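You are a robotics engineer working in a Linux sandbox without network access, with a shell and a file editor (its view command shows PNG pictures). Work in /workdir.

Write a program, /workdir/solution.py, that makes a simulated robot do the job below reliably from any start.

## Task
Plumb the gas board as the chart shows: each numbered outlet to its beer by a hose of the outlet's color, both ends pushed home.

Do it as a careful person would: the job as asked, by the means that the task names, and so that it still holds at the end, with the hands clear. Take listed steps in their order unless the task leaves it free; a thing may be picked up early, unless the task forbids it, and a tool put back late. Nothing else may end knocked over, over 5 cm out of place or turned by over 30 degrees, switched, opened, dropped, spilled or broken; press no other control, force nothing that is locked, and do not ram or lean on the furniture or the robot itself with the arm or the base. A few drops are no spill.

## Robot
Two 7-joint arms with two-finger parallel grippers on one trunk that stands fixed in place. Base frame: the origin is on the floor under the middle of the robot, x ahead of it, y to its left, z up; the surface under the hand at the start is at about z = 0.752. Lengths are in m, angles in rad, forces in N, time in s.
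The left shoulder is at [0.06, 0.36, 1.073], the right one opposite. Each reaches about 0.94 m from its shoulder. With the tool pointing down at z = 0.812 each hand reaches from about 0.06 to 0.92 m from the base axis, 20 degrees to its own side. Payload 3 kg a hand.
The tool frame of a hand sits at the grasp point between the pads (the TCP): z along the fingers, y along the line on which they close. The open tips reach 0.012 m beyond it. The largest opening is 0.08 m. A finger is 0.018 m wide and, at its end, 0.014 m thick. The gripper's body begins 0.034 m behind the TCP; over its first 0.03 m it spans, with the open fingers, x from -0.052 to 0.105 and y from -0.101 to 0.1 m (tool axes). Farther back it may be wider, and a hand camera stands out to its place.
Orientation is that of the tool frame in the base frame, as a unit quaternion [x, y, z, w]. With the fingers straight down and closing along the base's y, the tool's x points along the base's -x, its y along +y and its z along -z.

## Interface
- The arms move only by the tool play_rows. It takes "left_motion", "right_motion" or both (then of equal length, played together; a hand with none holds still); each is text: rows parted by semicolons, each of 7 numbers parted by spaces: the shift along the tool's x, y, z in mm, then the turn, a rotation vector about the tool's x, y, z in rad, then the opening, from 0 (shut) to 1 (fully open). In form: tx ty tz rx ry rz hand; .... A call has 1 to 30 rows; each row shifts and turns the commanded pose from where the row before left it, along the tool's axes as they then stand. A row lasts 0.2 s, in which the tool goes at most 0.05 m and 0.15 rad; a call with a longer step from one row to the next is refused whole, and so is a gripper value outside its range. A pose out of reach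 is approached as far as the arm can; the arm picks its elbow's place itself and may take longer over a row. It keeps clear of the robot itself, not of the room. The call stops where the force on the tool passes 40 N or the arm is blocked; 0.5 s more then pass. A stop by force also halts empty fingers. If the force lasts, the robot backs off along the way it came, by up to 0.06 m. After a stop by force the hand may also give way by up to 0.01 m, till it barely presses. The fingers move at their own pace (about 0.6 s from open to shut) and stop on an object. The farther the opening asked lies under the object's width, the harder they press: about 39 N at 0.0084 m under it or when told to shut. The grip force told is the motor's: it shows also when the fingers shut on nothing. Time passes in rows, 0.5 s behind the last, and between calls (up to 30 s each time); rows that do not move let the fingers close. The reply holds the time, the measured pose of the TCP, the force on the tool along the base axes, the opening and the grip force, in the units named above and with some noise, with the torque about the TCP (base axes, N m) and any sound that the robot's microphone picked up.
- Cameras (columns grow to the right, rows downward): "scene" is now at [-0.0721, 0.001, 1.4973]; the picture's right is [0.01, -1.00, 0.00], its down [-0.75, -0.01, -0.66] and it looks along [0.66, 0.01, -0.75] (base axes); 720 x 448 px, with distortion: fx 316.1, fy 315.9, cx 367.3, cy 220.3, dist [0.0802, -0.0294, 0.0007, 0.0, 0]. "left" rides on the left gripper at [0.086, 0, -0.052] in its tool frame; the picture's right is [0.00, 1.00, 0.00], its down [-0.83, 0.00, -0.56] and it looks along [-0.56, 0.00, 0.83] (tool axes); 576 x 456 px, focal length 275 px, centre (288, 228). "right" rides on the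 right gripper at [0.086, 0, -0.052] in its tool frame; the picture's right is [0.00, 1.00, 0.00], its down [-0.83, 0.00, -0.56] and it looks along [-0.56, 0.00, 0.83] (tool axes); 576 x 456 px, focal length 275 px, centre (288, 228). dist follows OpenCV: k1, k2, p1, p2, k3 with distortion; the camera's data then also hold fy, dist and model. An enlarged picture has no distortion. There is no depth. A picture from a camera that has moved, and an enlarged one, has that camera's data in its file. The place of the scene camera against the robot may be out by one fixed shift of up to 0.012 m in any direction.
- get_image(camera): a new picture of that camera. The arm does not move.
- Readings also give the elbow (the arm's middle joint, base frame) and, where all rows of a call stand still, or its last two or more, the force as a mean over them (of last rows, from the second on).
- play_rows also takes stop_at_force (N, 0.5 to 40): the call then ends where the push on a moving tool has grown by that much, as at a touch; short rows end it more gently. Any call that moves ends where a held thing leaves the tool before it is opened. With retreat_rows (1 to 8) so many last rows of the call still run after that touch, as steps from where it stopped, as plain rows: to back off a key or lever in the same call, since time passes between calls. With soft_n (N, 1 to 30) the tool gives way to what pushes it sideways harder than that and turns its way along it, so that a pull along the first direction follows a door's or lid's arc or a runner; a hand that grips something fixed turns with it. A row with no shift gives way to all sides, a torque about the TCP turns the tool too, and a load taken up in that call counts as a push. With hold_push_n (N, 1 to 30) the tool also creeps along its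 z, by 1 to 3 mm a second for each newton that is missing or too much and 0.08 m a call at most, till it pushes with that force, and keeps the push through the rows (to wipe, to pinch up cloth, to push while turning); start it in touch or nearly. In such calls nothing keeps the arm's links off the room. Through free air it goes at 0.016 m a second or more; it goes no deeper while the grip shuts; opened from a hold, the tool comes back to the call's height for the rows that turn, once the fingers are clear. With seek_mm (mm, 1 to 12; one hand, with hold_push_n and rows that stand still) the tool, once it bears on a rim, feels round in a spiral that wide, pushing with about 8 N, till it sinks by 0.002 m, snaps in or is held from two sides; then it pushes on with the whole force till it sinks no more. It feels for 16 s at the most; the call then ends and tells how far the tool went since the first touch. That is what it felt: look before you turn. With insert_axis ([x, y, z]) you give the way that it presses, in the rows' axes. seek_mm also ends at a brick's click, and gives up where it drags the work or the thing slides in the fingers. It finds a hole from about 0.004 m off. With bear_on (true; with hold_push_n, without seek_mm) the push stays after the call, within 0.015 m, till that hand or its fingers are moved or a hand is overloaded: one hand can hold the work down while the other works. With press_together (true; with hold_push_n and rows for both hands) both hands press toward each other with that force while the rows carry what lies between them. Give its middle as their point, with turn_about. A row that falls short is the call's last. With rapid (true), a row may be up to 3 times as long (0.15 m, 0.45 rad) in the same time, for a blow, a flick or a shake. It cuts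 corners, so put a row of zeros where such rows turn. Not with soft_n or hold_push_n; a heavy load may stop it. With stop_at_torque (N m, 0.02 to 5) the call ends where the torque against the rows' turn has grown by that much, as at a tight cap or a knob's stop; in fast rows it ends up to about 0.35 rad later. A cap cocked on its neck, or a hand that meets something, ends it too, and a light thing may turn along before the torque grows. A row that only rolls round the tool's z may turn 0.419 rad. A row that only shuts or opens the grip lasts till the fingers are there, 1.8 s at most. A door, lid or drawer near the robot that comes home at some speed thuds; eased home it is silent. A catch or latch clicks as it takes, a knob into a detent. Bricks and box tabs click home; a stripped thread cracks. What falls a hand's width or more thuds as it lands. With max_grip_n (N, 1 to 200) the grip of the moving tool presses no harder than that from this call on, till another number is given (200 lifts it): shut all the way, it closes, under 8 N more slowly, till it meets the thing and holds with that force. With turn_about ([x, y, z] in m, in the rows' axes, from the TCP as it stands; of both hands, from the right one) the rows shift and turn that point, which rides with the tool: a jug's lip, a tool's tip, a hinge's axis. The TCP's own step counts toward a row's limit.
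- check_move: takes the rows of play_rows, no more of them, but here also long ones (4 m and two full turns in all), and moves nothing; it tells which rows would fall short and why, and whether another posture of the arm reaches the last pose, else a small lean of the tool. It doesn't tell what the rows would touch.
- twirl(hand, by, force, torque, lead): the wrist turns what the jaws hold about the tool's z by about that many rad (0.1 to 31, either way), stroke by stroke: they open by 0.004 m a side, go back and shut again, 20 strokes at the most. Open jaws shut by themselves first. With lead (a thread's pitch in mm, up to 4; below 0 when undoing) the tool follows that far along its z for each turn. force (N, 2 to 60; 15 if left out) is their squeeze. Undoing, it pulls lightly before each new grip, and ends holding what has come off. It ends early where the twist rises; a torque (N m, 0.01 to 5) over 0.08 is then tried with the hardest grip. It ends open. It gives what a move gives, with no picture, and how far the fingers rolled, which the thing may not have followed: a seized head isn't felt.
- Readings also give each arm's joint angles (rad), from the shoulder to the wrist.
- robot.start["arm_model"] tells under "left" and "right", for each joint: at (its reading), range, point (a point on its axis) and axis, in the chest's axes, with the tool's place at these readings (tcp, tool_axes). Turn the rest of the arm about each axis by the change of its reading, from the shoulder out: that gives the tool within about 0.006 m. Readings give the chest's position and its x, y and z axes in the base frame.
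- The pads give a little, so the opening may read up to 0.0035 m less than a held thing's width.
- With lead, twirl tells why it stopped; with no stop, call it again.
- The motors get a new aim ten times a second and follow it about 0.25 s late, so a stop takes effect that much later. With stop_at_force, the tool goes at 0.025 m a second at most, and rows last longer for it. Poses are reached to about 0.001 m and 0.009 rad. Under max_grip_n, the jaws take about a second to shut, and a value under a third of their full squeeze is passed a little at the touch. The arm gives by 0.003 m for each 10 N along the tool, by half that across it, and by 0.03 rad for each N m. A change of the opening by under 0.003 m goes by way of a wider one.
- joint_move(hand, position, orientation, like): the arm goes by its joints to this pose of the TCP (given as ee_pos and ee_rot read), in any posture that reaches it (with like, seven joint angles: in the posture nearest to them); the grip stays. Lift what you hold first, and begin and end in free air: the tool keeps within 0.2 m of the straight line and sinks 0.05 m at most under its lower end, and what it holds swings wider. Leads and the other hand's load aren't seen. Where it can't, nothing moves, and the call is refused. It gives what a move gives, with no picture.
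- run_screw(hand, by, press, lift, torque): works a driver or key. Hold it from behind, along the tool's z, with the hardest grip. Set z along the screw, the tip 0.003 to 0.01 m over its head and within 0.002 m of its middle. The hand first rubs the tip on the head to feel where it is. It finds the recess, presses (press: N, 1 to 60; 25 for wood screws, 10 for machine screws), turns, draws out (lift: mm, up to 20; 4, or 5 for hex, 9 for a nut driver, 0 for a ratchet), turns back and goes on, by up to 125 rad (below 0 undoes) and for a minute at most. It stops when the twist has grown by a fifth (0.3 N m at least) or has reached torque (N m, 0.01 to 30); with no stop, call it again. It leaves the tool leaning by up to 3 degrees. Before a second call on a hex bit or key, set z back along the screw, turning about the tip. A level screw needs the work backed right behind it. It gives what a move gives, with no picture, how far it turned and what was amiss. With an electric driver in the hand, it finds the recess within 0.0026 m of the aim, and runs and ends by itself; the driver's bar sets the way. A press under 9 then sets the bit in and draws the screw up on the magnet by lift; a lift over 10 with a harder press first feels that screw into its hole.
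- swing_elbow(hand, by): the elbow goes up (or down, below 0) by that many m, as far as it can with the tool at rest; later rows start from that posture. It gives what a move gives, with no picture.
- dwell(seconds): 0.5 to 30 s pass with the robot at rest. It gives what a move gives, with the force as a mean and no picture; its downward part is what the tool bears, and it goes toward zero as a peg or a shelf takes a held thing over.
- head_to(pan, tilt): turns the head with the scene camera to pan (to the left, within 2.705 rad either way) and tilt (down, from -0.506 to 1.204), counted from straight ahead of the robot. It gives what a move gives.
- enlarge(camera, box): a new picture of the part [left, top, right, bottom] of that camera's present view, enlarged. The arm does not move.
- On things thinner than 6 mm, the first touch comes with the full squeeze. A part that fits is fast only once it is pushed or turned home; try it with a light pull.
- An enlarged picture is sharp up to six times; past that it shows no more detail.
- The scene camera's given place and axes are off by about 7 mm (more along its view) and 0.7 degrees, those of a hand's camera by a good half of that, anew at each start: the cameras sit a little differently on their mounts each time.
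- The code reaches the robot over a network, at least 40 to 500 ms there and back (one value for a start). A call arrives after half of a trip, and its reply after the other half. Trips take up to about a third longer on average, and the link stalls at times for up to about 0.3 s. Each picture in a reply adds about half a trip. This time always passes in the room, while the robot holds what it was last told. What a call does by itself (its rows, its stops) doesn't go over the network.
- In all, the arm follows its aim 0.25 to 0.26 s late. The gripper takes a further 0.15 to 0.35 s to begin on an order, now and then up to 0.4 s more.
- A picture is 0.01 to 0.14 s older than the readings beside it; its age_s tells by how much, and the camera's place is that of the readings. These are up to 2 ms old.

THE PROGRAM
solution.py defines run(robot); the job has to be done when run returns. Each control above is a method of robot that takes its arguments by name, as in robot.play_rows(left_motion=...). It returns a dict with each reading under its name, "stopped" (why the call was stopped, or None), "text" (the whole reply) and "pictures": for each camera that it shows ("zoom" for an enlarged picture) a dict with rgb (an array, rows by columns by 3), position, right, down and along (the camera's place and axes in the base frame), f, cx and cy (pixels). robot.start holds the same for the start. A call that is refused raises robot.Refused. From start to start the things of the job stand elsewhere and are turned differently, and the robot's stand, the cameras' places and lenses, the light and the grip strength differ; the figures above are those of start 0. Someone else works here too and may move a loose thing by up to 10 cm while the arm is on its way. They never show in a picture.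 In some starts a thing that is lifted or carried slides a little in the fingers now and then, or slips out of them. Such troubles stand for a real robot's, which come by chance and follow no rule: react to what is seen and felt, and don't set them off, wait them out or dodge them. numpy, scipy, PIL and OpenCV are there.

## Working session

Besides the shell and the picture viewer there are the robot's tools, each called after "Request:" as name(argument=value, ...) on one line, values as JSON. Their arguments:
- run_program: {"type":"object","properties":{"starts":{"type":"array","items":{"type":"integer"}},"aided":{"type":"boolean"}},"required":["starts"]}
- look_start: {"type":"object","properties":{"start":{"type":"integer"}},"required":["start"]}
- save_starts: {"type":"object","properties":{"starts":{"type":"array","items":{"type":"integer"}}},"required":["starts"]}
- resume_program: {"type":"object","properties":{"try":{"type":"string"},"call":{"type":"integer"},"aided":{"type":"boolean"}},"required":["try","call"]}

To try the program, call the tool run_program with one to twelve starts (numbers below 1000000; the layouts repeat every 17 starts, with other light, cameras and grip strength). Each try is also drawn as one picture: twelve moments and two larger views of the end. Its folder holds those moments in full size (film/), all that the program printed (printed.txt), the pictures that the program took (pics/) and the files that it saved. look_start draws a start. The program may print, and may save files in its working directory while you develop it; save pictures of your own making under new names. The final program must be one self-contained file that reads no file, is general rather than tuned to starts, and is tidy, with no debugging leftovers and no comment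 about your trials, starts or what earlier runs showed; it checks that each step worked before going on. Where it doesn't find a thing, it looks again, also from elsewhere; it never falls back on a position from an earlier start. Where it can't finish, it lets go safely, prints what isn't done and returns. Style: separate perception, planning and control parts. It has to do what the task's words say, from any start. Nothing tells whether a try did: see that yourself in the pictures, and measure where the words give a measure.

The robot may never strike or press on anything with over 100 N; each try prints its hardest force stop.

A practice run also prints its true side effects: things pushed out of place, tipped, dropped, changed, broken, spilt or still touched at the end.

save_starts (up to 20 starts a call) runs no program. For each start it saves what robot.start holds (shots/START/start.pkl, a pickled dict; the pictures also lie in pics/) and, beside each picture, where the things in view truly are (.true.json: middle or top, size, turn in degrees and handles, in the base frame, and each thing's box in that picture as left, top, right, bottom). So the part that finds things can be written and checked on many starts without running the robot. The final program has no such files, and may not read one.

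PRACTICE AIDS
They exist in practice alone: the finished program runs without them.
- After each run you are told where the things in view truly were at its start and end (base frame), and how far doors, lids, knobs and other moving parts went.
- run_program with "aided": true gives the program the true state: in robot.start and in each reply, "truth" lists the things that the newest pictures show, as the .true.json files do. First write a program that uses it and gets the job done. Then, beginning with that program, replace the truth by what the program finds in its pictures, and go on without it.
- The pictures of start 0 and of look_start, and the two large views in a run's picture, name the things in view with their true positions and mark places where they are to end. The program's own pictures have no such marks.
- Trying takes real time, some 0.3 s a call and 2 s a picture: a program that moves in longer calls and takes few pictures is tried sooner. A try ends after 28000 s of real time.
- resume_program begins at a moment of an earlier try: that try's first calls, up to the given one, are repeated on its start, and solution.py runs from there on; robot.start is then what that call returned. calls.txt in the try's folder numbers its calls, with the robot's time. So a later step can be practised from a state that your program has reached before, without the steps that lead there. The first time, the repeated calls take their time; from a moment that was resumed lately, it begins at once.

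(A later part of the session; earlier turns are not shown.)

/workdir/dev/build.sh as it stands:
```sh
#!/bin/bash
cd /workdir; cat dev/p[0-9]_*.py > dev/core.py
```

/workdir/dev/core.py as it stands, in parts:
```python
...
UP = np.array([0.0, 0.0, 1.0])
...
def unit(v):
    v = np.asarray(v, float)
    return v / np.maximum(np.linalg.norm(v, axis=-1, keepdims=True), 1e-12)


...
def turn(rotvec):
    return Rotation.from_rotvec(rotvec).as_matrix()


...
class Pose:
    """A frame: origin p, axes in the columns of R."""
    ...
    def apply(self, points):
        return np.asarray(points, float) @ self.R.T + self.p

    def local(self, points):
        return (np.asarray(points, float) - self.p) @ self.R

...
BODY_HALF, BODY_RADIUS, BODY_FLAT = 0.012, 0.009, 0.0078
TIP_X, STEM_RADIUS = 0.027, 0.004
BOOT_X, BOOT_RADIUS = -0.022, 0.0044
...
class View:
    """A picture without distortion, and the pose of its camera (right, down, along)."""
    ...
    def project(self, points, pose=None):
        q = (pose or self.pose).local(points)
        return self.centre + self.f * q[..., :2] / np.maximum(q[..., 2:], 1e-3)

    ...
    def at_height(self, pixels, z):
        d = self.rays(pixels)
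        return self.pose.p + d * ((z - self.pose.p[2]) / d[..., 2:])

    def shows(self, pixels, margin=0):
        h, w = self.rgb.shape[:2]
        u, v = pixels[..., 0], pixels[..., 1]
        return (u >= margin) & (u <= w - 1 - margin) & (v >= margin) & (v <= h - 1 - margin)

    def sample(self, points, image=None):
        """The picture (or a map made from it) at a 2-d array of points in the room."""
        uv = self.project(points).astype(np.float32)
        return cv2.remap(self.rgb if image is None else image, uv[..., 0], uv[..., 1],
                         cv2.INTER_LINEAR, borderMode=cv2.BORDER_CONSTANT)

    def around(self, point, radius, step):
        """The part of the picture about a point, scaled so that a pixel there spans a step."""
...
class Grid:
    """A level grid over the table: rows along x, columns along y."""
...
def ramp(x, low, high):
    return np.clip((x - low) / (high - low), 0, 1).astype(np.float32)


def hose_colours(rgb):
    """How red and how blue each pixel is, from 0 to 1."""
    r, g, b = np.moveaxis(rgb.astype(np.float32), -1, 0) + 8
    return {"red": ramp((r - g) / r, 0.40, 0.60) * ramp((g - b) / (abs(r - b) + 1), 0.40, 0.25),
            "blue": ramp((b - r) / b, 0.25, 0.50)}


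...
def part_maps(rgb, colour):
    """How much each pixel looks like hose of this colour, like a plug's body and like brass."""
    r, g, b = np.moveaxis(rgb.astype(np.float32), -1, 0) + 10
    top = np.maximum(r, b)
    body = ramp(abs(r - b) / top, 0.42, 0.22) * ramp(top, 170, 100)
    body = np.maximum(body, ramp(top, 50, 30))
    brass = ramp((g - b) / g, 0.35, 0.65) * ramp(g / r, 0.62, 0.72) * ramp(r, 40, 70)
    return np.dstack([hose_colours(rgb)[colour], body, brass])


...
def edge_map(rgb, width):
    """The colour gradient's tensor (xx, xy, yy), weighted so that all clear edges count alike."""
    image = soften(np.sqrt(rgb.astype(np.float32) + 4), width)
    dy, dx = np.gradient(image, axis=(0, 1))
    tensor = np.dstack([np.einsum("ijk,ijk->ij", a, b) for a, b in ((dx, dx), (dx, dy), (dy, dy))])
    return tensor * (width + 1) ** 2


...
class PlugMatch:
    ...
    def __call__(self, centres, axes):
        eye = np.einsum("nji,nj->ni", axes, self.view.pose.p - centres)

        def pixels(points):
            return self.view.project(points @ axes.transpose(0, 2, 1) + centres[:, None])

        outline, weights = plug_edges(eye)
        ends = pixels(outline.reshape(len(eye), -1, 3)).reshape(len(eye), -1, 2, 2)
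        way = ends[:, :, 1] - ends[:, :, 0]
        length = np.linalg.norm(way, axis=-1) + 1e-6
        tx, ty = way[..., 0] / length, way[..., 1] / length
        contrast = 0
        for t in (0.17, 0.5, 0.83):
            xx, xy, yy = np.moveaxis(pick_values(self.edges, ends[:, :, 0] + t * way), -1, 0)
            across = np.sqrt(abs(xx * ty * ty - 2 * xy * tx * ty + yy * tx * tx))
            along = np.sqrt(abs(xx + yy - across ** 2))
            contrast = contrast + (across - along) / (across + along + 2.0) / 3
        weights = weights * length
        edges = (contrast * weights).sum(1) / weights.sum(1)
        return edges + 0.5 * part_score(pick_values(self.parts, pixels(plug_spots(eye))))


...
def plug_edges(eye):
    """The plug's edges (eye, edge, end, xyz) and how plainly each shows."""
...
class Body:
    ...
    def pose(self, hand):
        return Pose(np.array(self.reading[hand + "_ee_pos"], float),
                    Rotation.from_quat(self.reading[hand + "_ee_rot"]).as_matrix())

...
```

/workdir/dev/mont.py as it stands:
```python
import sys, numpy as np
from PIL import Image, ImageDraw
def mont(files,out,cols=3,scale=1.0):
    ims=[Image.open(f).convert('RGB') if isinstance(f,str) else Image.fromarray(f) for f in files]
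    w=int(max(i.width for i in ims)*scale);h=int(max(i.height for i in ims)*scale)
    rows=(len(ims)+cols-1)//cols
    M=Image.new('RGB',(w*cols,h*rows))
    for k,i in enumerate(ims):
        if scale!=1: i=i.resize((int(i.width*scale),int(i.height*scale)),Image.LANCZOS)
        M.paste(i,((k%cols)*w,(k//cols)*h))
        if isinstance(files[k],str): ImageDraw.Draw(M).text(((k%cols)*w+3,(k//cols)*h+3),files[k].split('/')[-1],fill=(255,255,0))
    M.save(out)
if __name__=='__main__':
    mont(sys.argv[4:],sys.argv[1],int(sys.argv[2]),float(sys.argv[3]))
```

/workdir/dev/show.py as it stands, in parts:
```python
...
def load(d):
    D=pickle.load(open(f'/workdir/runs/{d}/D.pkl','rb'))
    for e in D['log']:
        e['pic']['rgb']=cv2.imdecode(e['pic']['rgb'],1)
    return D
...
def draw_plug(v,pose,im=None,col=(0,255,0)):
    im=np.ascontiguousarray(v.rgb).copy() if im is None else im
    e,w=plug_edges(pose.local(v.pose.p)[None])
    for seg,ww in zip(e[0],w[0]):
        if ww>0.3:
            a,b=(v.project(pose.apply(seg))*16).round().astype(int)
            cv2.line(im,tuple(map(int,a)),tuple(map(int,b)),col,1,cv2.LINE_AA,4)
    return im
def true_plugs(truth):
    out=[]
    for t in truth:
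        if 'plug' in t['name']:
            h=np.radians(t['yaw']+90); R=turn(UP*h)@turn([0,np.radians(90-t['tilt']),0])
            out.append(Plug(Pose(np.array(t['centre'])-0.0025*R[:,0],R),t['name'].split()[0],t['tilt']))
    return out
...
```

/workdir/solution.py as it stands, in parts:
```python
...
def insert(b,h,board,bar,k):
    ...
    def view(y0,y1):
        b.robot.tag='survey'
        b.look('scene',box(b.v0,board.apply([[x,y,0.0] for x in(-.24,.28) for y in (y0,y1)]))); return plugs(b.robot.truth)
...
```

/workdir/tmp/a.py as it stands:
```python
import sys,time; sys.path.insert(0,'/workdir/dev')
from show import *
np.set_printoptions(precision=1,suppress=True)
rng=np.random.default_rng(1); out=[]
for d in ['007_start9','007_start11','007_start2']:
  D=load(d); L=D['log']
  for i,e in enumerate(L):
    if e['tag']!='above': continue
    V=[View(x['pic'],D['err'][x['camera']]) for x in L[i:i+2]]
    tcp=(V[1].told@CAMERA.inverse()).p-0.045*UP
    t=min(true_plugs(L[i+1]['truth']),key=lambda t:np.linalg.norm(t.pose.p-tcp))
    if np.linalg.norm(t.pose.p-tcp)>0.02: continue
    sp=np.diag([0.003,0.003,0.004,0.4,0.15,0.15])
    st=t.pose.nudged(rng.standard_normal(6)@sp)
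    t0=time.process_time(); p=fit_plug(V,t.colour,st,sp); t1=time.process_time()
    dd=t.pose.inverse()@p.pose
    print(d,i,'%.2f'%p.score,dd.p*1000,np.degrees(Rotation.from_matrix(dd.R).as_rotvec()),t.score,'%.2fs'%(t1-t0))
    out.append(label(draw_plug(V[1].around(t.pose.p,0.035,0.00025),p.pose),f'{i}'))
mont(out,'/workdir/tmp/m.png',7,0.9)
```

View /workdir/tmp/m.png

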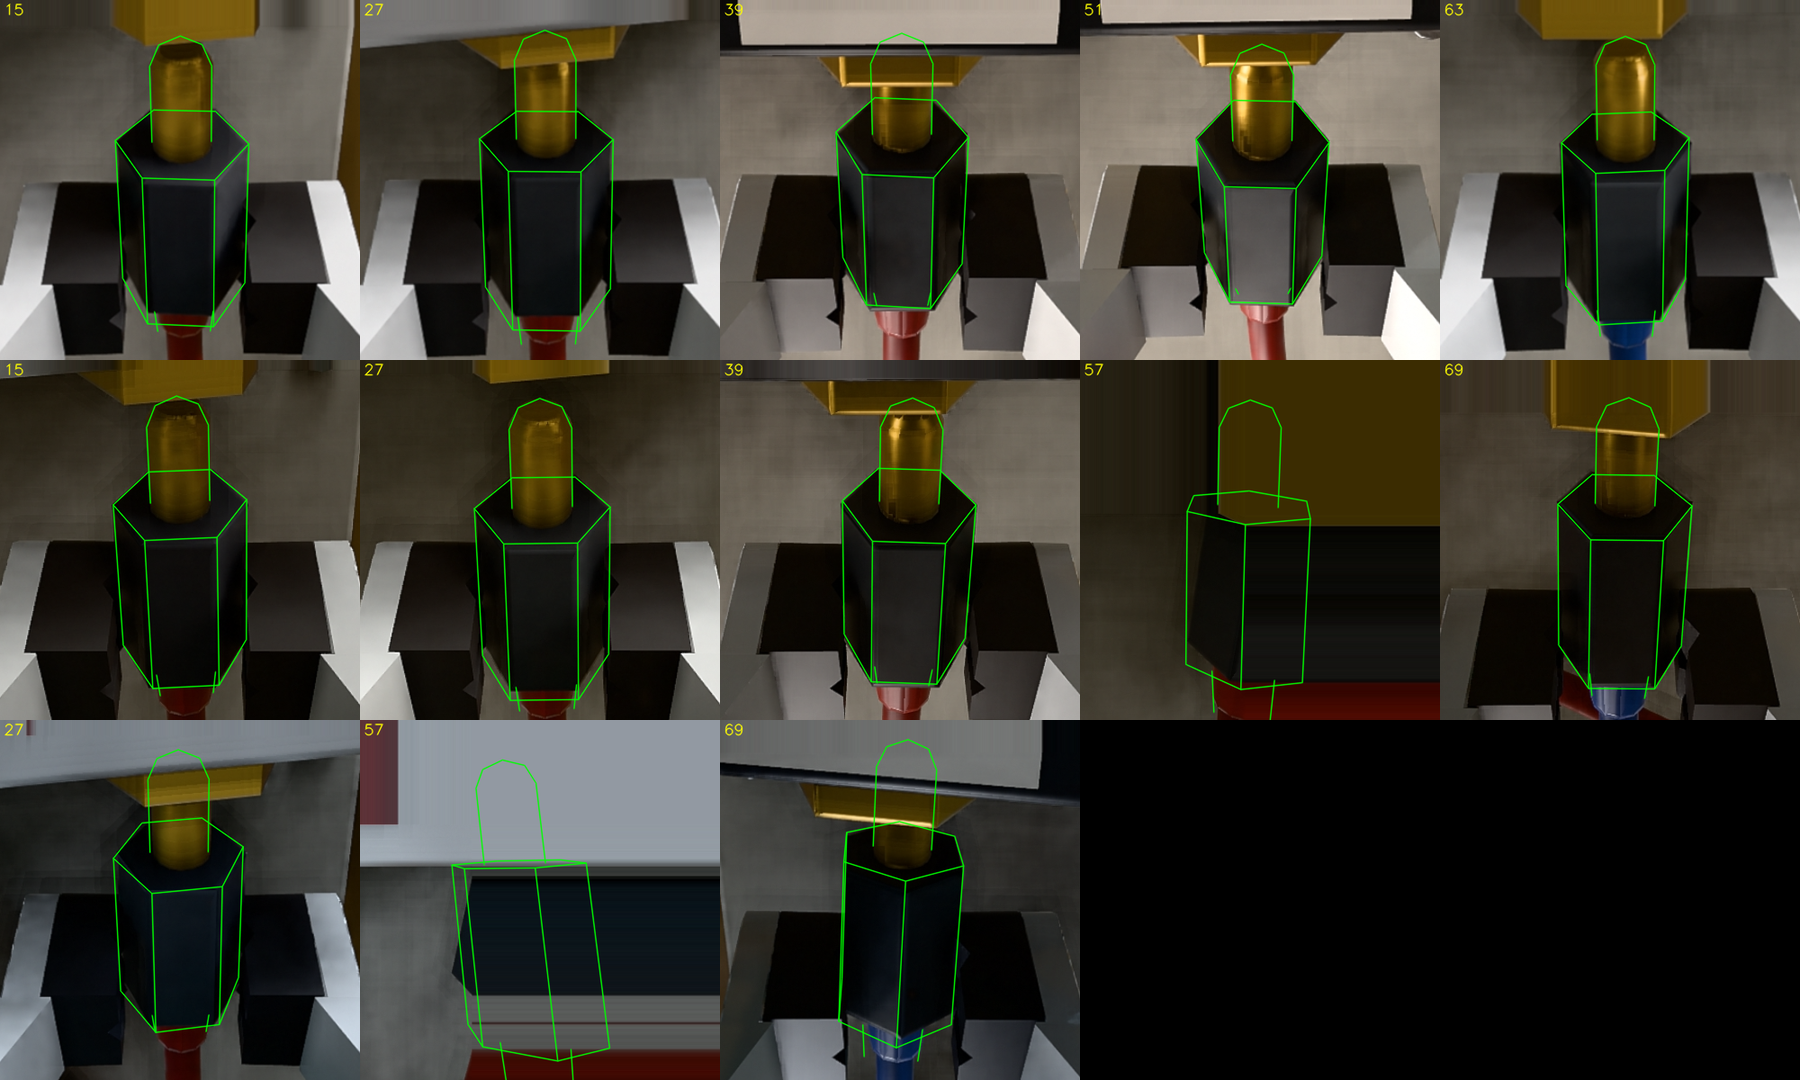

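```bash
cd /workdir; cat > dev/p3_plug.py <<'EOF'


# ----------------------------------------------------------------------------------------------
# Perception: plugs
# ----------------------------------------------------------------------------------------------

COLOURS = ("red", "blue")
ALONG = np.array([1.0, 0.0, 0.0])
HEX_CORNERS, HEX_FACES = (turn(np.outer(np.radians(np.arange(first, 360, 60)), ALONG))[:, :, 1]
                          for first in (0, 30))


@dataclass
class Plug:
    pose: Pose
    colour: str
    score: float


def part_maps(rgb, colour):
    """How much each pixel looks like hose of this colour, like a plug's body and like brass."""
    r, g, b = np.moveaxis(rgb.astype(np.float32), -1, 0) + 10
    top = np.maximum(r, b)
    body = ramp(abs(r - b) / top, 0.42, 0.22) * ramp(top, 170, 100)
    body = np.maximum(body, ramp(top, 45, 28))
    brass = ramp((g - b) / g, 0.35, 0.65) * ramp(g / r, 0.62, 0.72) * ramp(r, 32, 55)
    return np.dstack([hose_colours(rgb)[colour], body, brass])


def soften(image):
    return cv2.blur(cv2.blur(image, (3, 3)), (3, 3))


def edge_map(rgb):
    """The colour gradient's tensor (xx, xy, yy), with dark parts weighted up."""
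    dy, dx = np.gradient(soften(4 * np.sqrt(rgb.astype(np.float32) + 4)), axis=(0, 1))
    return np.dstack([np.einsum("ijk,ijk->ij", a, b) for a, b in ((dx, dx), (dx, dy), (dy, dy))])


def values_at(image, pixels):
    pixels = pixels.astype(np.float32)
    return cv2.remap(image, pixels[..., 0], pixels[..., 1], cv2.INTER_LINEAR)


class PlugSights:
    """Many poses of a plug as one view sees them. Vectors are in each plug's own frame."""

    def __init__(self, view, centres, axes):
        self.view, self.centres, self.axes = view, centres, axes
        self.sight = unit(np.einsum("nji,nj->ni", axes, view.pose.p - centres))
        self.toward = unit(self.sight * [0, 1, 1])
        self.side = np.cross(ALONG, self.toward)
        self.ahead = np.cross(self.side, self.sight)
        # The nearest points where the body is seen to meet the boot and the stem.
        surface = BODY_FLAT / (self.toward @ HEX_FACES.T).max(1, keepdims=True)
        from_front = self.sight[:, :1] > 0
        self.heel = np.where(from_front, surface, BOOT_RADIUS) * self.toward - BODY_HALF * ALONG
        self.neck = np.where(from_front, STEM_RADIUS, surface) * self.toward + BODY_HALF * ALONG

    def pixels(self, points):
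        return self.view.project(points @ self.axes.transpose(0, 2, 1) + self.centres[:, None])

    def edges(self):
        """The plug's edges (pose, edge, end, xyz) and how plainly each shows."""
        shown = ramp(self.sight @ HEX_FACES.T, 0.02, 0.15)
        front, back = (ramp(sign * self.sight[:, :1], 0.05, 0.2) for sign in (1, -1))
        ring, half = BODY_RADIUS * HEX_CORNERS, BODY_HALF * ALONG
        rim = np.stack([ring, np.roll(ring, -1, 0)], 1)
        body = np.concatenate([np.stack([ring - half, ring + half], 1), rim + half, rim - half])
        weights = [a + b - 1.4 * a * b for a, b in
                   ((shown, np.roll(shown, 1, 1)), (shown, front), (shown, back))]
        shoulder = (TIP_X - 0.002) * ALONG
        end = TIP_X * ALONG + 0.0026 * self.sight[:, :1] * -self.toward
        base = half + np.clip(-self.sight[:, :1], 0, 1) * 0.01 * ALONG
        stem = [(end - 0.0015 * self.side, end + 0.0015 * self.side)]
        stem += [(base + out, shoulder + out) for out in STEM_RADIUS * np.array([self.side, -self.side])]
        stem = np.moveaxis(np.array(stem), 2, 0)
        return (np.concatenate([np.broadcast_to(body, (len(stem), *body.shape)), stem], 1),
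                np.concatenate(weights + [np.tile([4.0, 1.5, 1.5], (len(stem), 1))], 1))

    def edge_score(self, edge_image):
        edges, weights = self.edges()
        ends = self.pixels(edges.reshape(len(edges), -1, 3)).reshape(len(edges), -1, 2, 2)
        way = ends[:, :, 1] - ends[:, :, 0]
        tx, ty = np.moveaxis(unit(way), -1, 0)
        contrast = 0
        for t in (0.17, 0.5, 0.83):
            xx, xy, yy = np.moveaxis(values_at(edge_image, ends[:, :, 0] + t * way), -1, 0)
            across = np.sqrt(abs(xx * ty * ty - 2 * xy * tx * ty + yy * tx * tx))
            along = np.sqrt(abs(xx + yy - across ** 2))
            contrast = contrast + (across - along) / (across + along + 2.5) / 3
        weights = weights * np.linalg.norm(way, axis=-1)
        return (contrast * weights).sum(1) / weights.sum(1)

    def spots(self, maps, origins, aheads, sides):
        """The three part maps, averaged over spots at these offsets from the origins."""
        points = [origin + a * self.ahead + s * self.side
                  for origin in origins for a in aheads for s in sides]
        return values_at(maps, self.pixels(np.stack(points, 1))).mean(1).T

    def part_score(self, maps):
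        """Near 1 where boot, body and stem each show their colour, and nothing beside them does."""
        middle = [self.heel * (1 - t) + self.neck * t for t in (0.15, 0.5, 0.85)]
        boot = self.spots(maps, [self.heel], (-0.002, -0.005), (-0.0015, 0.0015))[0]
        hose, body, _ = self.spots(maps, middle, (0,), (-0.004, 0, 0.004))
        stem = self.spots(maps, [self.neck], (0.003, 0.008), (-0.002, 0.002))
        found = np.array([boot, body - hose, stem[2] - stem[0] - stem[1]])
        beside = (self.spots(maps, middle[1:2], (-0.005, 0.005), (-0.0125, 0.0125))[1]
                  + self.spots(maps, [self.heel], (-0.005,), (-0.008, 0.008))[0])
        return 0.2 * (found.sum(0) + found[:2].min(0) + 1 - beside)

    def junction_score(self, maps, step):
        """How sharply the body's colour gives way to the boot's and to the stem's."""
        def rise(origin, way):
            outer, inner = (self.spots(maps, [origin], (sign * way,), (-0.0012, 0.0012)) for sign in (1, -1))
            return outer - inner

        return (rise(self.heel, -2 * step)[0] + rise(self.neck, 2 * step)[2]) / 2


def fit_plug(views, colour, start, spread, steps=(0.0008, 0.0004)):
    """The plug's pose near a start that best matches the views, searched from coarse to fine.

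    The rows of spread are the shifts (base axes) and turns (the plug's own) to be tried.
    """
    random = np.random.default_rng(0)
    mean, scatter = np.zeros(len(spread)), np.eye(len(spread))

    def poses(amounts):
        change = amounts @ spread
        return start.p + change[:, :3], start.R @ turn(change[:, 3:])

    def scores(amounts):
        for part, maps, edge_image in parts:
            sights = PlugSights(part, *poses(amounts))
            yield (sights.edge_score(edge_image) + 0.5 * sights.part_score(maps)
                   + 0.2 * sights.junction_score(maps, step))

    counts = (900, 400, 300, 200, 200, 200, 200)
    for step in steps:
        reach = 0.036 + 2 * np.linalg.norm(scatter.T @ spread[:, :3])
        parts = [view.around(poses(mean[None])[0][0], reach, step) for view in views]
        parts = [(part, soften(part_maps(part.rgb, colour)), edge_map(part.rgb)) for part in parts]
        for count in counts:
            tried = mean + random.standard_normal((count, len(mean))) @ scatter.T
            order = np.argsort(0.002 * (tried ** 2).sum(1) - sum(scores(tried)) / len(parts))
            gains = tried[order[:20]] - mean
            mean = mean + gains.mean(0)
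            scatter = np.linalg.cholesky(gains.T @ gains / len(gains) + 0.1 * scatter @ scatter.T)
        counts = (200,) * 8
    centres, axes = poses(mean[None])
    return Plug(Pose(centres[0], axes[0]), colour, float(min(scores(mean[None]))[0]))


def spread_of(shifts, roll, pitch, yaw):
    """For fit_plug: these shifts, and turns of about these sizes."""
    rows = [[*shift, 0, 0, 0] for shift in shifts] + list(np.diag([0, 0, 0, roll, pitch, yaw]))
    return np.array([row for row in rows if np.any(row)], float)


def guess_plugs(view, plane, grid, colour, most):
    """Rough poses, best first, of plugs that seem to lie in a plane's grid."""
    maps = cv2.blur(part_maps(view.rgb, colour), (3, 3))
    points = plane.apply(grid.points(0.0))
    hose, body, _ = np.moveaxis(view.sample(points, maps), -1, 0)
    boots = points[(hose > 0.4) & (ndimage.maximum_filter(body, int(0.016 / grid.step)) > 0.5)]
    if not len(boots):
        return []
    axes = plane.R @ turn(np.outer(np.radians(np.arange(0, 360, 12)), UP))
    centres = boots + 0.017 * axes[:, None, :, 0]
    scores = np.array([PlugSights(view, row, np.tile(R, (len(row), 1, 1))).part_score(maps)
                       for row, R in zip(centres, axes)])
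    guesses = []
    while len(guesses) < most and scores.max() > 0.45:
        k, n = np.unravel_index(scores.argmax(), scores.shape)
        guesses.append(Pose(centres[k, n], axes[k]))
        scores[np.linalg.norm(boots - boots[n], axis=1) < 0.009] = 0
        scores[np.linalg.norm(centres - centres[k, n], axis=2) < 0.009] = 0
    return guesses
EOF
bash dev/build.sh
python3 - <<'EOF'
s=open('/workdir/dev/show.py').read()
s=s.replace("e,w=plug_edges(pose.local(v.pose.p)[None])","e,w=PlugSights(v,pose.p[None],pose.R[None]).edges()").replace("np.radians(90-t['tilt'])","np.radians(90-t['tilt'])")
open('/workdir/dev/show.py','w').write(s)
EOF
python3 tmp/b.py; python3 tmp/a.py | head -20;python3 tmp/b.py >/dev/null
```

```text
007_start9 15 0.45 [-5.3 -0.2  2.7] [-10.6  22.9  -0.3] 94 tip [-7.4 -1.3 -7.8] 0.18s
007_start9 21 0.51 [-0.   0.5 -1. ] [-25.9  -1.2  -0.8] 91 tip [-0.   0.3 -0.4] 0.10s
007_start9 27 0.39 [-4.5 -0.6  3.5] [ 0.  10.8 -0.4] 90 tip [-5.  -0.8 -1.5] 0.10s
007_start9 33 0.35 [-3.9 -0.4  3.5] [45.1  8.  -1. ] 93 tip [-4.1  0.6 -0.1] 0.11s
007_start9 39 0.39 [ 0.9  0.3 -8.1] [  2.6 -34.7  -0.5] 90 tip [-3.9 -0.3  7.2] 0.10s
007_start9 45 0.42 [-3.8 -0.3  3.4] [17.8 20.1 -3.8] 90 tip [-5.5 -0.6 -6. ] 0.11s
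007_start9 51 0.41 [-3.9 -0.1  2.1] [-8.9 18.6 -0.3] 97 tip [-5.3 -0.9 -6.4] 0.10s
007_start9 57 0.30 [-1.   0.8  2.5] [20.1 26.7 -0.4] 91 tip [-3.8  2.8 -9.4] 0.10s
007_start9 63 0.40 [-5.  -1.   2.1] [ 2.6 21.7  0.7] 91 tip [-7.  -0.4 -7.9] 0.11s
007_start9 69 0.22 [-4.2 -0.6  2.5] [2.3 0.2 1.6] 85 tip [-4.2  0.1  2.5] 0.10s
007_start11 15 0.33 [ 9.8 -0.1  0.1] [-5.4 39.  -1.1] 90 tip [  3.8  -1.4 -16.8] 0.09s
007_start11 21 0.45 [-0.2 -0.2  0.6] [-13.9  -3.   -0.3] 90 tip [-0.2 -0.1  2. ] 0.09s
007_start11 27 0.41 [-4.2  0.5  4.8] [-9.8 20.1 -1.4] 90 tip [-5.9 -0.9 -4.4] 0.09s
007_start11 33 0.34 [-0.4 -1.1  1.5] [-21.2  -0.6   0.4] 91 tip [-0.4 -0.9  1.7] 0.09s
007_start11 39 0.47 [-0.2 -0.9  0.9] [-1.  -2.6 -0.6] 90 tip [-0.2 -1.1  2.1] 0.09s
007_start11 51 0.38 [-0.9 -1.1  0.3] [ 8.9 -2.2  0. ] 95 tip [-0.9 -1.2  1.3] 0.09s
007_start11 57 0.33 [ 5.2  0.2 -3.8] [18.3 15.7 -0. ] 90 tip [  4.2   1.4 -11. ] 0.09s
007_start11 63 0.41 [-3.1  0.2  4.8] [-0.  17.9 -0.4] 94 tip [-4.4 -0.  -3.5] 0.09s
007_start11 69 0.37 [ 6.8 -0.2 -4.5] [ 8.1 26.4 -0.4] 88 tip [  4.    0.5 -16.5] 0.09s
007_start2 15 0.38 [-4.8 -0.4  0.4] [-15.2  18.4  -0.8] 95 tip [-6.2 -1.9 -8. ] 0.09s
007_start2 27 0.36 [-6.   0.4  1.7] [-5.2  6.7 -1.5] 90 tip [-6.2 -0.5 -1.4] 0.09s
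007_start2 51 0.36 [-9.  -0.2  2.2] [ 5.2  5.  -1.3] 91 tip [-9.1 -0.7 -0.2] 0.09s
007_start2 57 0.14 [ 4.4 -0.1 -2.1] [ 1.9 -6.4  1.2] 93 tip [4.2 0.4 0.9] 0.09s
007_start2 63 0.27 [2.6 0.3 0.6] [ 11.3 -11.3  -2. ] 94 tip [ 2.1 -1.2  5.8] 0.09s
007_start2 69 0.35 [-8.1 -0.8  6.9] [-18.6   4.2  -1.5] 88 tip [-8.1 -1.8  5.1] 0.09s
007_start9 12 0.48 [ 0.8  0.2 -1. ] [-55.1  24.6  13. ] 90 0.16s
007_start9 18 0.36 [-3.2 -0.1 -0.4] [-24.2  12.5   4.5] 90 0.16s
007_start9 24 0.47 [-0.   0.3 -3.6] [ 0.3  7.2 -1.6] 90 0.16s
007_start9 30 0.39 [11.4 -0.7 -3.4] [-5.3 32.8  9.9] 90 0.17s
007_start9 36 0.35 [-8.8 -0.6 -2.5] [-2.3  6.2  4.7] 90 0.16s
007_start9 42 0.30 [ 7.3  0.9 -0.9] [ 64.4  18.  -13.1] 90 0.16s
007_start9 48 0.34 [-4.9 -1.5  3.8] [32.4 -5.8 -6.4] 90 0.17s
007_start9 60 0.39 [-5.4  0.2  2.2] [ 1.2  2.8 -1. ] 90 0.16s
007_start9 66 0.45 [ 0.9  1.  -5.2] [-1.8 11.3  0.5] 75 0.16s
007_start11 12 0.43 [-0.2  1.  -0.5] [ 0.5 -1.4 -0.8] 90 0.16s
007_start11 18 0.37 [11.3  0.6 -7.3] [-5.7 26.1  0.2] 90 0.16s
007_start11 24 0.41 [-1.5  0.5 -6.8] [ 2.2 26.4 -0.6] 90 0.16s
007_start11 30 0.29 [-6.   0.9  4.2] [-12.3   2.4   1.2] 90 0.16s
007_start11 36 0.41 [-2.6  0.3 -4. ] [ 0.5 12.  -0. ] 90 0.16s
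007_start11 42 0.29 [ 9.1  1.8 11.1] [-7.9  5.7  9.9] 90 0.16s
007_start11 48 0.44 [-1.8  0.6 -2.4] [-1.4 28.1 -1.2] 90 0.16s
007_start11 54 0.30 [ 7.9 -0.6 -2.9] [11.   1.8 -2.9] 86 0.17s
007_start11 60 0.37 [-1.3  0.4  5.2] [ 0.1 11.3 -1.1] 90 0.16s
007_start11 66 0.43 [ 5.5  0.6 -5.1] [ 0.3 11.7 -1. ] 74 0.16s
007_start2 12 0.48 [-0.6 -0.3 -6.1] [ 0.1  7.1 -0.7] 90 0.16s
```

View /workdir/tmp/m.png

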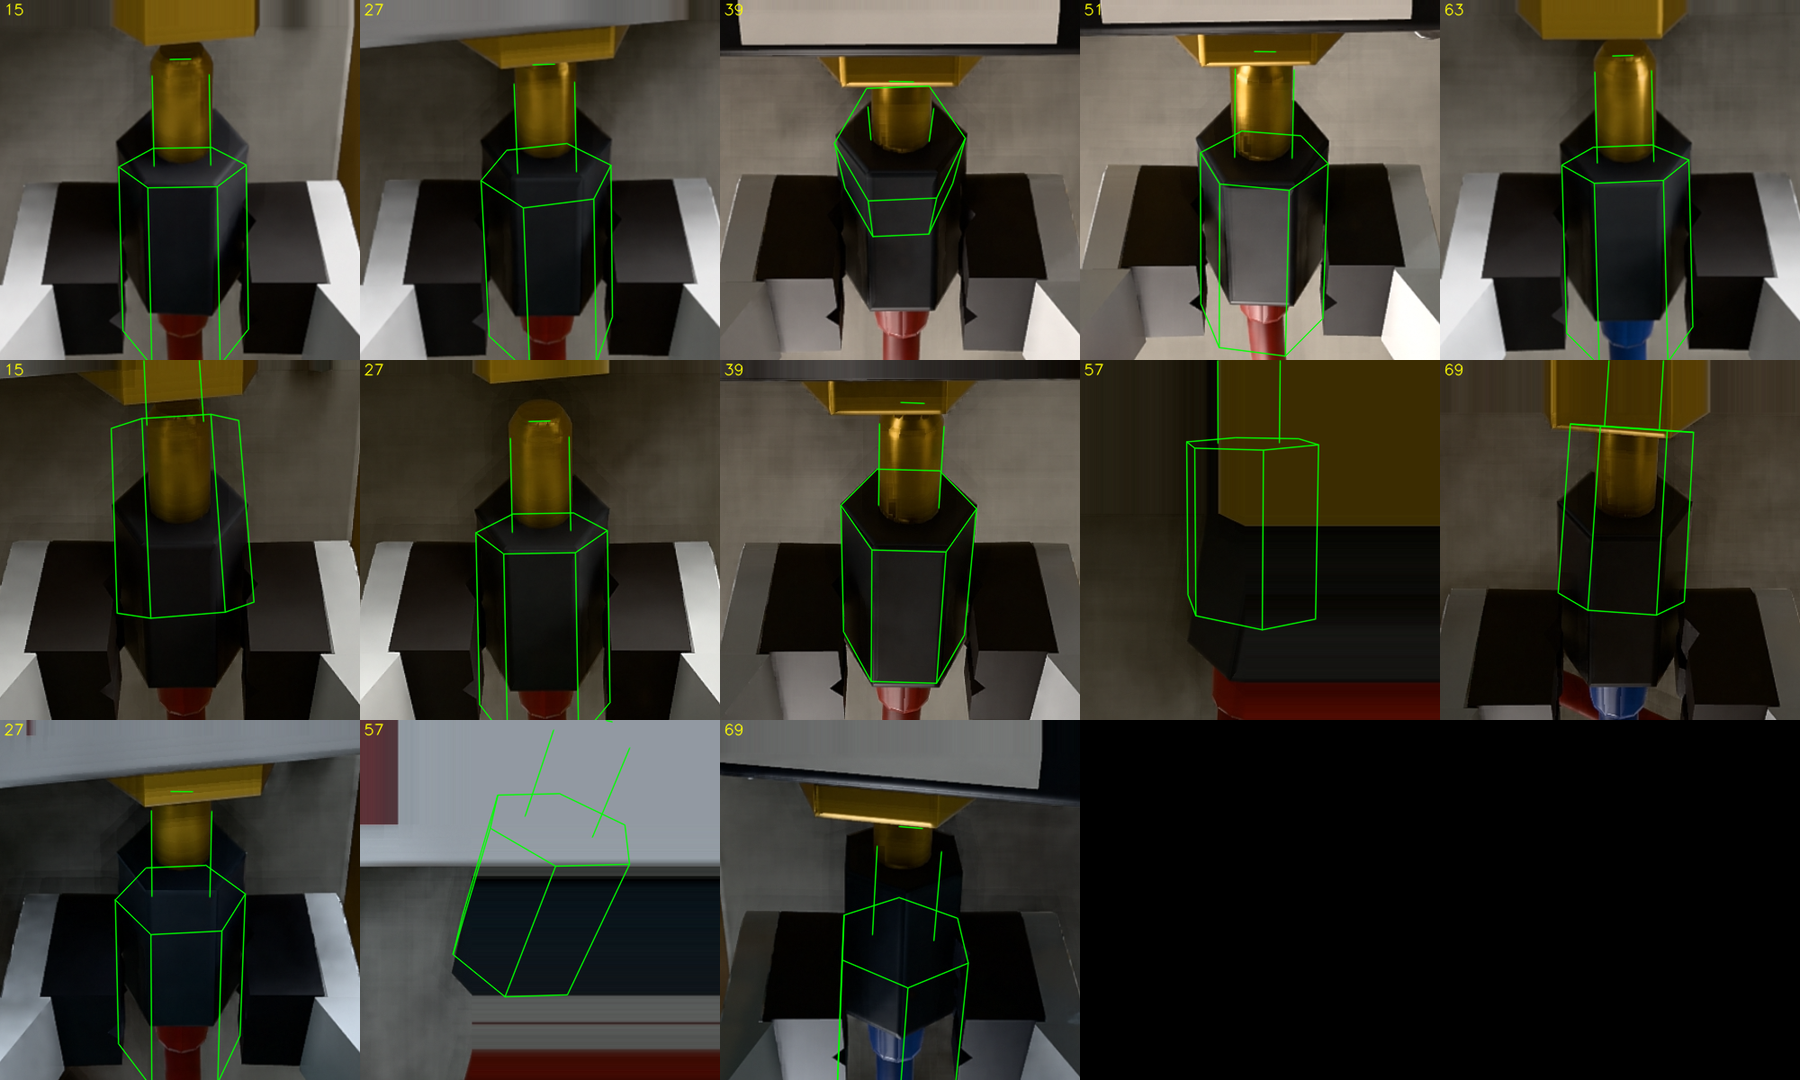

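```bash
cd /workdir; sed -i 's/np.cross(self.side, self.sight)/np.cross(self.sight, self.side)/' dev/p3_plug.py; bash dev/build.sh; python3 tmp/a.py | head -20; python3 tmp/b.py | grep -v " 57 "
```

```text
007_start9 12 0.97 [ 0.2 -0.3 -1.5] [-61.4   1.4   1.5] 90 0.16s
007_start9 18 0.95 [-1.8  0.4 -3.8] [40.2  0.8  0.9] 90 0.16s
007_start9 24 0.95 [-0.7 -0.  -2.8] [-2.5  2.  -0.3] 90 0.16s
007_start9 30 0.91 [-1.6  0.4 -1.9] [-14.2   0.6   0.5] 90 0.16s
007_start9 36 0.96 [-3.2  0.6 -4.6] [2.  4.3 0.6] 90 0.17s
007_start9 42 0.72 [-0.7  0.3 -2.1] [61.   0.1  0.9] 90 0.17s
007_start9 48 0.98 [-1.8  0.9 -3.8] [0.8 1.5 1.5] 90 0.17s
007_start9 60 0.94 [-0.3 -0.  -1.9] [-1.7 -0.1 -0.2] 90 0.17s
007_start9 66 0.99 [-0.2  1.  -0.2] [-2.4  2.1  0. ] 75 0.17s
007_start11 12 0.97 [-0.9  0.5  0.1] [-1.6  0.9  0.5] 90 0.16s
007_start11 18 0.97 [-1.   1.  -0.9] [-16.6   0.3   0.1] 90 0.16s
007_start11 24 0.91 [-3.  -0.  -2.2] [-3.   6.8  2.2] 90 0.16s
007_start11 30 0.84 [-1.9  1.1 -0. ] [48.   2.  -0.2] 90 0.16s
007_start11 36 0.97 [-1.8  0.3 -0.5] [0.6 1.7 0.7] 90 0.16s
007_start11 42 0.69 [-3.1  0.6 -2.1] [1.6 2.9 1.9] 90 0.16s
007_start11 48 0.99 [-1.7  0.7 -0.6] [ 0.1  0.6 -0.9] 90 0.16s
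007_start11 54 0.68 [-2.7 -0.5 -1.2] [10.8 19.4 -2.9] 86 0.16s
007_start11 60 0.97 [-0.6  0.5  0.8] [-1.2  0.8 -1. ] 90 0.17s
007_start11 66 1.03 [-1.4  0.8  1.9] [-0.7  0.2  0.1] 74 0.16s
007_start2 12 0.96 [ 0.1 -0.7 -3.1] [-1.6  2.1  0.1] 90 0.16s
007_start9 15 0.97 [-1.6 -0.5 -1.3] [-9.6  2.1  0.6] 94 tip [-1.6 -0.3 -2.3] 0.12s
007_start9 21 0.94 [-0.1  0.3 -1.5] [-28.4   1.1   0.6] 91 tip [-0.1  0.4 -2. ] 0.10s
007_start9 27 0.96 [-0.5 -1.1 -0.6] [-8.9  0.8  0.8] 90 tip [-0.5 -0.7 -1.1] 0.11s
007_start9 33 0.77 [0.5 0.2 1.3] [-13.1   6.3   0.8] 93 tip [ 0.4  0.3 -1.7] 0.10s
007_start9 39 0.79 [-0.8 -0.1 -2. ] [-3.   1.7 -0.7] 90 tip [-0.8 -0.4 -2.8] 0.11s
007_start9 45 1.06 [-1.7 -0.5 -2. ] [14.8  1.9 -0.7] 90 tip [-1.8 -0.7 -3. ] 0.10s
007_start9 51 0.91 [ 0.4 -0.1 -0.6] [-3.5  1.1 -0.6] 97 tip [ 0.4 -0.4 -1.1] 0.11s
007_start9 63 1.05 [-1.5 -0.7 -1. ] [3.1 1.8 0. ] 91 tip [-1.5 -0.7 -1.8] 0.11s
007_start9 69 0.41 [-3.   0.5 -2.2] [ 11.2 -16.9   2.6] 85 tip [-4.2  0.9  5.7] 0.11s
007_start11 15 0.96 [-1.  -0.1  0.4] [-8.   3.7  0.3] 90 tip [-1.  -0.1 -1.3] 0.10s
007_start11 21 0.79 [ 0.1 -0.2  0.6] [-14.1   4.5   0.3] 90 tip [-0.  -0.3 -1.5] 0.11s
007_start11 27 0.97 [-0.9 -0.3  1.1] [-9.4  2.2  0.3] 90 tip [-0.9 -0.3  0. ] 0.11s
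007_start11 33 0.65 [-1.4 -0.2  0.5] [-10.1  11.5   0.5] 91 tip [-1.9 -0.4 -4.9] 0.10s
007_start11 39 0.87 [-0.3 -1.   0.7] [-1.8  2.5 -0.5] 90 tip [-0.4 -1.2 -0.5] 0.15s
007_start11 51 0.87 [-0.4 -1.1  0.6] [ 6.9  4.8 -1.1] 95 tip [-0.5 -1.5 -1.7] 0.12s
007_start11 63 0.96 [-1.3 -0.   0.2] [-5.7  3.1  0.5] 94 tip [-1.3  0.1 -1.3] 0.13s
007_start11 69 0.74 [-0.5 -0.4 -0. ] [9.1 9.3 0.1] 88 tip [-0.9  0.  -4.3] 0.10s
007_start2 15 0.89 [-0.5 -1.2 -2.3] [-13.    1.8   0.8] 95 tip [-0.5 -0.9 -3.2] 0.16s
007_start2 27 0.76 [-1.2 -0.6 -3. ] [-8.6  0.7 -0.5] 90 tip [-1.2 -0.8 -3.4] 0.14s
007_start2 51 0.71 [-0.9 -0.4 -2.7] [-3.4  0.7 -1. ] 91 tip [-0.9 -0.9 -3. ] 0.09s
007_start2 63 0.58 [ -2.   -0.9 -10.5] [ -4.4 -19.3  -1.2] 94 tip [-3.5 -1.1 -1.5] 0.10s
007_start2 69 0.60 [-0.6  0.3 -2.2] [-16.4   0.3  -1. ] 88 tip [-0.6 -0.2 -2.3] 0.16s
```

Request:
save_starts(starts=[17,19,26,42,50,67,101,203])

```text
shots/17: start.pkl, pics/000_scene.true.json, pics/000_right.true.json, pics/000_left.true.json
shots/19: start.pkl, pics/000_scene.true.json, pics/000_right.true.json, pics/000_left.true.json
shots/26: start.pkl, pics/000_scene.true.json, pics/000_right.true.json, pics/000_left.true.json
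shots/42: start.pkl, pics/000_scene.true.json, pics/000_right.true.json, pics/000_left.true.json
shots/50: start.pkl, pics/000_scene.true.json, pics/000_right.true.json, pics/000_left.true.json
shots/67: start.pkl, pics/000_scene.true.json, pics/000_right.true.json, pics/000_left.true.json
shots/101: start.pkl, pics/000_scene.true.json, pics/000_right.true.json, pics/000_left.true.json
shots/203: start.pkl, pics/000_scene.true.json, pics/000_right.true.json, pics/000_left.true.json
```

```bash
cd /workdir; cat > tmp/c.py <<'EOF'
import json,glob,pickle,numpy as np
for s in [0,17,2,19,9,26,8,42,16,50,67,101,203]:
    T=json.load(open(f'shots/{s}/pics/000_scene.true.json'))
    T=T if isinstance(T,list) else T.get('things',T)
    S=pickle.load(open(f'shots/{s}/start.pkl','rb'))
    P=sorted([t['centre'] for t in T if 'plug' in t['name']])
    print(s,s%17,P[:3],S['left_ee_pos'],S['chest position'])
print(S.keys()); print(S.get('text','')[:1500])
EOF
python3 tmp/c.py
```

```text
0 0 [[0.469, 0.25, 0.748], [0.536, 0.261, 0.748], [0.587, -0.337, 0.748]] [0.6388, 0.2517, 1.0099] [-0.0001, 0.0001, 1.073]
17 0 [[0.469, 0.25, 0.748], [0.536, 0.261, 0.748], [0.587, -0.337, 0.748]] [0.58, 0.2365, 1.0433] [0.0, -0.0001, 1.0731]
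2 2 [[0.47, 0.251, 0.748], [0.538, 0.252, 0.748], [0.58, 0.218, 0.748]] [0.5764, 0.2333, 1.0225] [-0.0001, -0.0, 1.073]
19 2 [[0.469, 0.251, 0.748], [0.537, 0.252, 0.748], [0.58, 0.218, 0.748]] [0.4677, 0.2743, 1.0754] [0.0001, -0.0001, 1.0731]
9 9 [[0.512, 0.162, 0.748], [0.574, 0.19, 0.748], [0.631, -0.411, 0.748]] [0.5635, 0.2071, 1.0547] [-0.0001, -0.0002, 1.073]
26 9 [[0.512, 0.162, 0.748], [0.574, 0.19, 0.748], [0.632, -0.411, 0.748]] [0.5003, 0.2048, 1.0262] [-0.0002, -0.0002, 1.0729]
8 8 [[0.508, 0.135, 0.748], [0.536, 0.213, 0.749], [0.575, 0.147, 0.748]] [0.527, 0.213, 1.0629] [0.0, -0.0, 1.0731]
42 8 [[0.508, 0.135, 0.748], [0.536, 0.213, 0.749], [0.575, 0.147, 0.748]] [0.5101, 0.1626, 1.0021] [-0.0, 0.0, 1.073]
16 16 [[0.508, 0.195, 0.748], [0.576, 0.191, 0.748], [0.635, 0.239, 0.748]] [0.6043, 0.2158, 1.0415] [-0.0, 0.0, 1.073]
50 16 [[0.508, 0.195, 0.748], [0.576, 0.191, 0.748], [0.635, 0.239, 0.748]] [0.4993, 0.2456, 1.0373] [0.0, 0.0001, 1.0732]
67 16 [[0.508, 0.195, 0.748], [0.576, 0.191, 0.748], [0.635, 0.239, 0.748]] [0.6058, 0.2223, 1.0377] [0.0001, -0.0, 1.0729]
101 16 [[0.508, 0.195, 0.748], [0.576, 0.191, 0.748], [0.635, 0.239, 0.748]] [0.6111, 0.2371, 1.0319] [0.0001, -0.0001, 1.0728]
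203 16 [[0.508, 0.194, 0.748], [0.576, 0.191, 0.748], [0.635, 0.239, 0.748]] [0.5873, 0.2506, 1.1043] [0.0001, -0.0002, 1.0731]
dict_keys(['stopped', 'text', 'clock', 'left_ee_pos', 'left_ee_rot', 'left_contact_force', 'left_moment', 'left_opening', 'left_grasp_force', 'left_joint angles', 'left_elbow', 'right_ee_pos', 'right_ee_rot', 'right_contact_force', 'right_moment', 'right_opening', 'right_grasp_force', 'right_joint angles', 'right_elbow', 'chest position', 'chest axes', 'head pan, tilt', 'pictures', 'arm_model'])
clock: 0.0
left_ee_pos: [0.5873, 0.2506, 1.1043]
left_ee_rot: [0.0, 1.0, 0.0, 0.0]
left_contact_force: [-0.4, 0.8, 0.3]
left_moment: [0.02, 0.01, 0.02]
left_opening: 0.08
left_grasp_force: 0.0
left_joint angles: [0.082, -0.052, 0.12, 2.042, 0.007, 1.15, 0.199]
left_elbow: [0.1234, 0.3455, 1.3941]
right_ee_pos: [0.4972, -0.1749, 1.0216]
right_ee_rot: [0.0, 1.0, 0.0, 0.0]
right_contact_force: [-0.1, 0.7, 0.1]
right_moment: [-0.01, 0.03, 0.04]
right_opening: 0.0801
right_grasp_force: 0.0
right_joint angles: [0.297, -0.157, 0.103, 2.384, 0.021, 0.913, 0.386]
right_elbow: [0.0891, -0.3461, 1.3966]
chest position: [0.0001, -0.0002, 1.0731]
chest axes: [[1.0, 0.0, 0.0], [0.0, 1.0, 0.0], [0.0, 0.0, 1.0]]
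head pan, tilt: [-0.091, 0.846]
```

```bash
cd /workdir; cat > tmp/d.py <<'EOF'
import sys,time; sys.path.insert(0,'/workdir/dev')
from show import *
np.set_printoptions(precision=1,suppress=True)
out=[]
def det(v,z=0.7478):
    c=v.at_height([[0,0],[719,0],[0,449],[719,449]],z)
    grid=Grid(c.min(0),c.max(0),0.002); plane=Pose(np.array([0,0,z]),np.eye(3)); res=[]
    for col in COLOURS:
        for g in guess_plugs(v,plane,grid,col,14):
            res.append(fit_plug([v],col,g,spread_of(np.eye(3)[:2]*0.003,0.1,0,0.2),(0.0007,)))
    return res
for d,idx in [('007_start9',[11,35,65]),('007_start11',[11,35,65]),('007_start2',[11,35,65])]:
  D=load(d); L=D['log']
  for i in idx:
    v=View(L[i]['pic'],D['err']['scene']); t0=time.process_time(); res=det(v); print(d,i,'%.1fs'%(time.process_time()-t0))
    T=true_plugs(L[i]['truth']); im=np.ascontiguousarray(v.rgb).copy()
    s=[]
    for p in res:
        t=min(T,key=lambda t:np.linalg.norm(t.pose.p-p.pose.p)); e=np.linalg.norm(t.pose.p-p.pose.p)*1000
        s.append('%.2f/%.0f'%(p.score,e))
        draw_plug(v,p.pose,im,(0,255,0) if p.score>0.7 else (255,0,255)); cv2.putText(im,'%.2f'%p.score,tuple(map(int,v.project(p.pose.p)+[0,-14])),0,0.45,(255,255,0),1,cv2.LINE_AA)
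    print(*s); out.append(im)
mont(out,'/workdir/tmp/m.png',3,0.9)
EOF
python3 tmp/d.py
```

```text
Traceback (most recent call last):
  File "/workdir/tmp/d.py", line 15, in <module>
    v=View(L[i]['pic'],D['err']['scene']); t0=time.process_time(); res=det(v); print(d,i,'%.1fs'%(time.process_time()-t0))
                                                                       ~~~^^^
  File "/workdir/tmp/d.py", line 9, in det
    for g in guess_plugs(v,plane,grid,col,14):
             ~~~~~~~~~~~^^^^^^^^^^^^^^^^^^^^^
  File "/workdir/dev/core.py", line 485, in guess_plugs
    scores[np.linalg.norm(boots - boots[n], axis=1) < 0.009] = 0
    ~~~~~~^^^^^^^^^^^^^^^^^^^^^^^^^^^^^^^^^^^^^^^^^^^^^^^^^^
IndexError: boolean index did not match indexed array along axis 0; size of axis is 30 but size of corresponding boolean axis is 146
```

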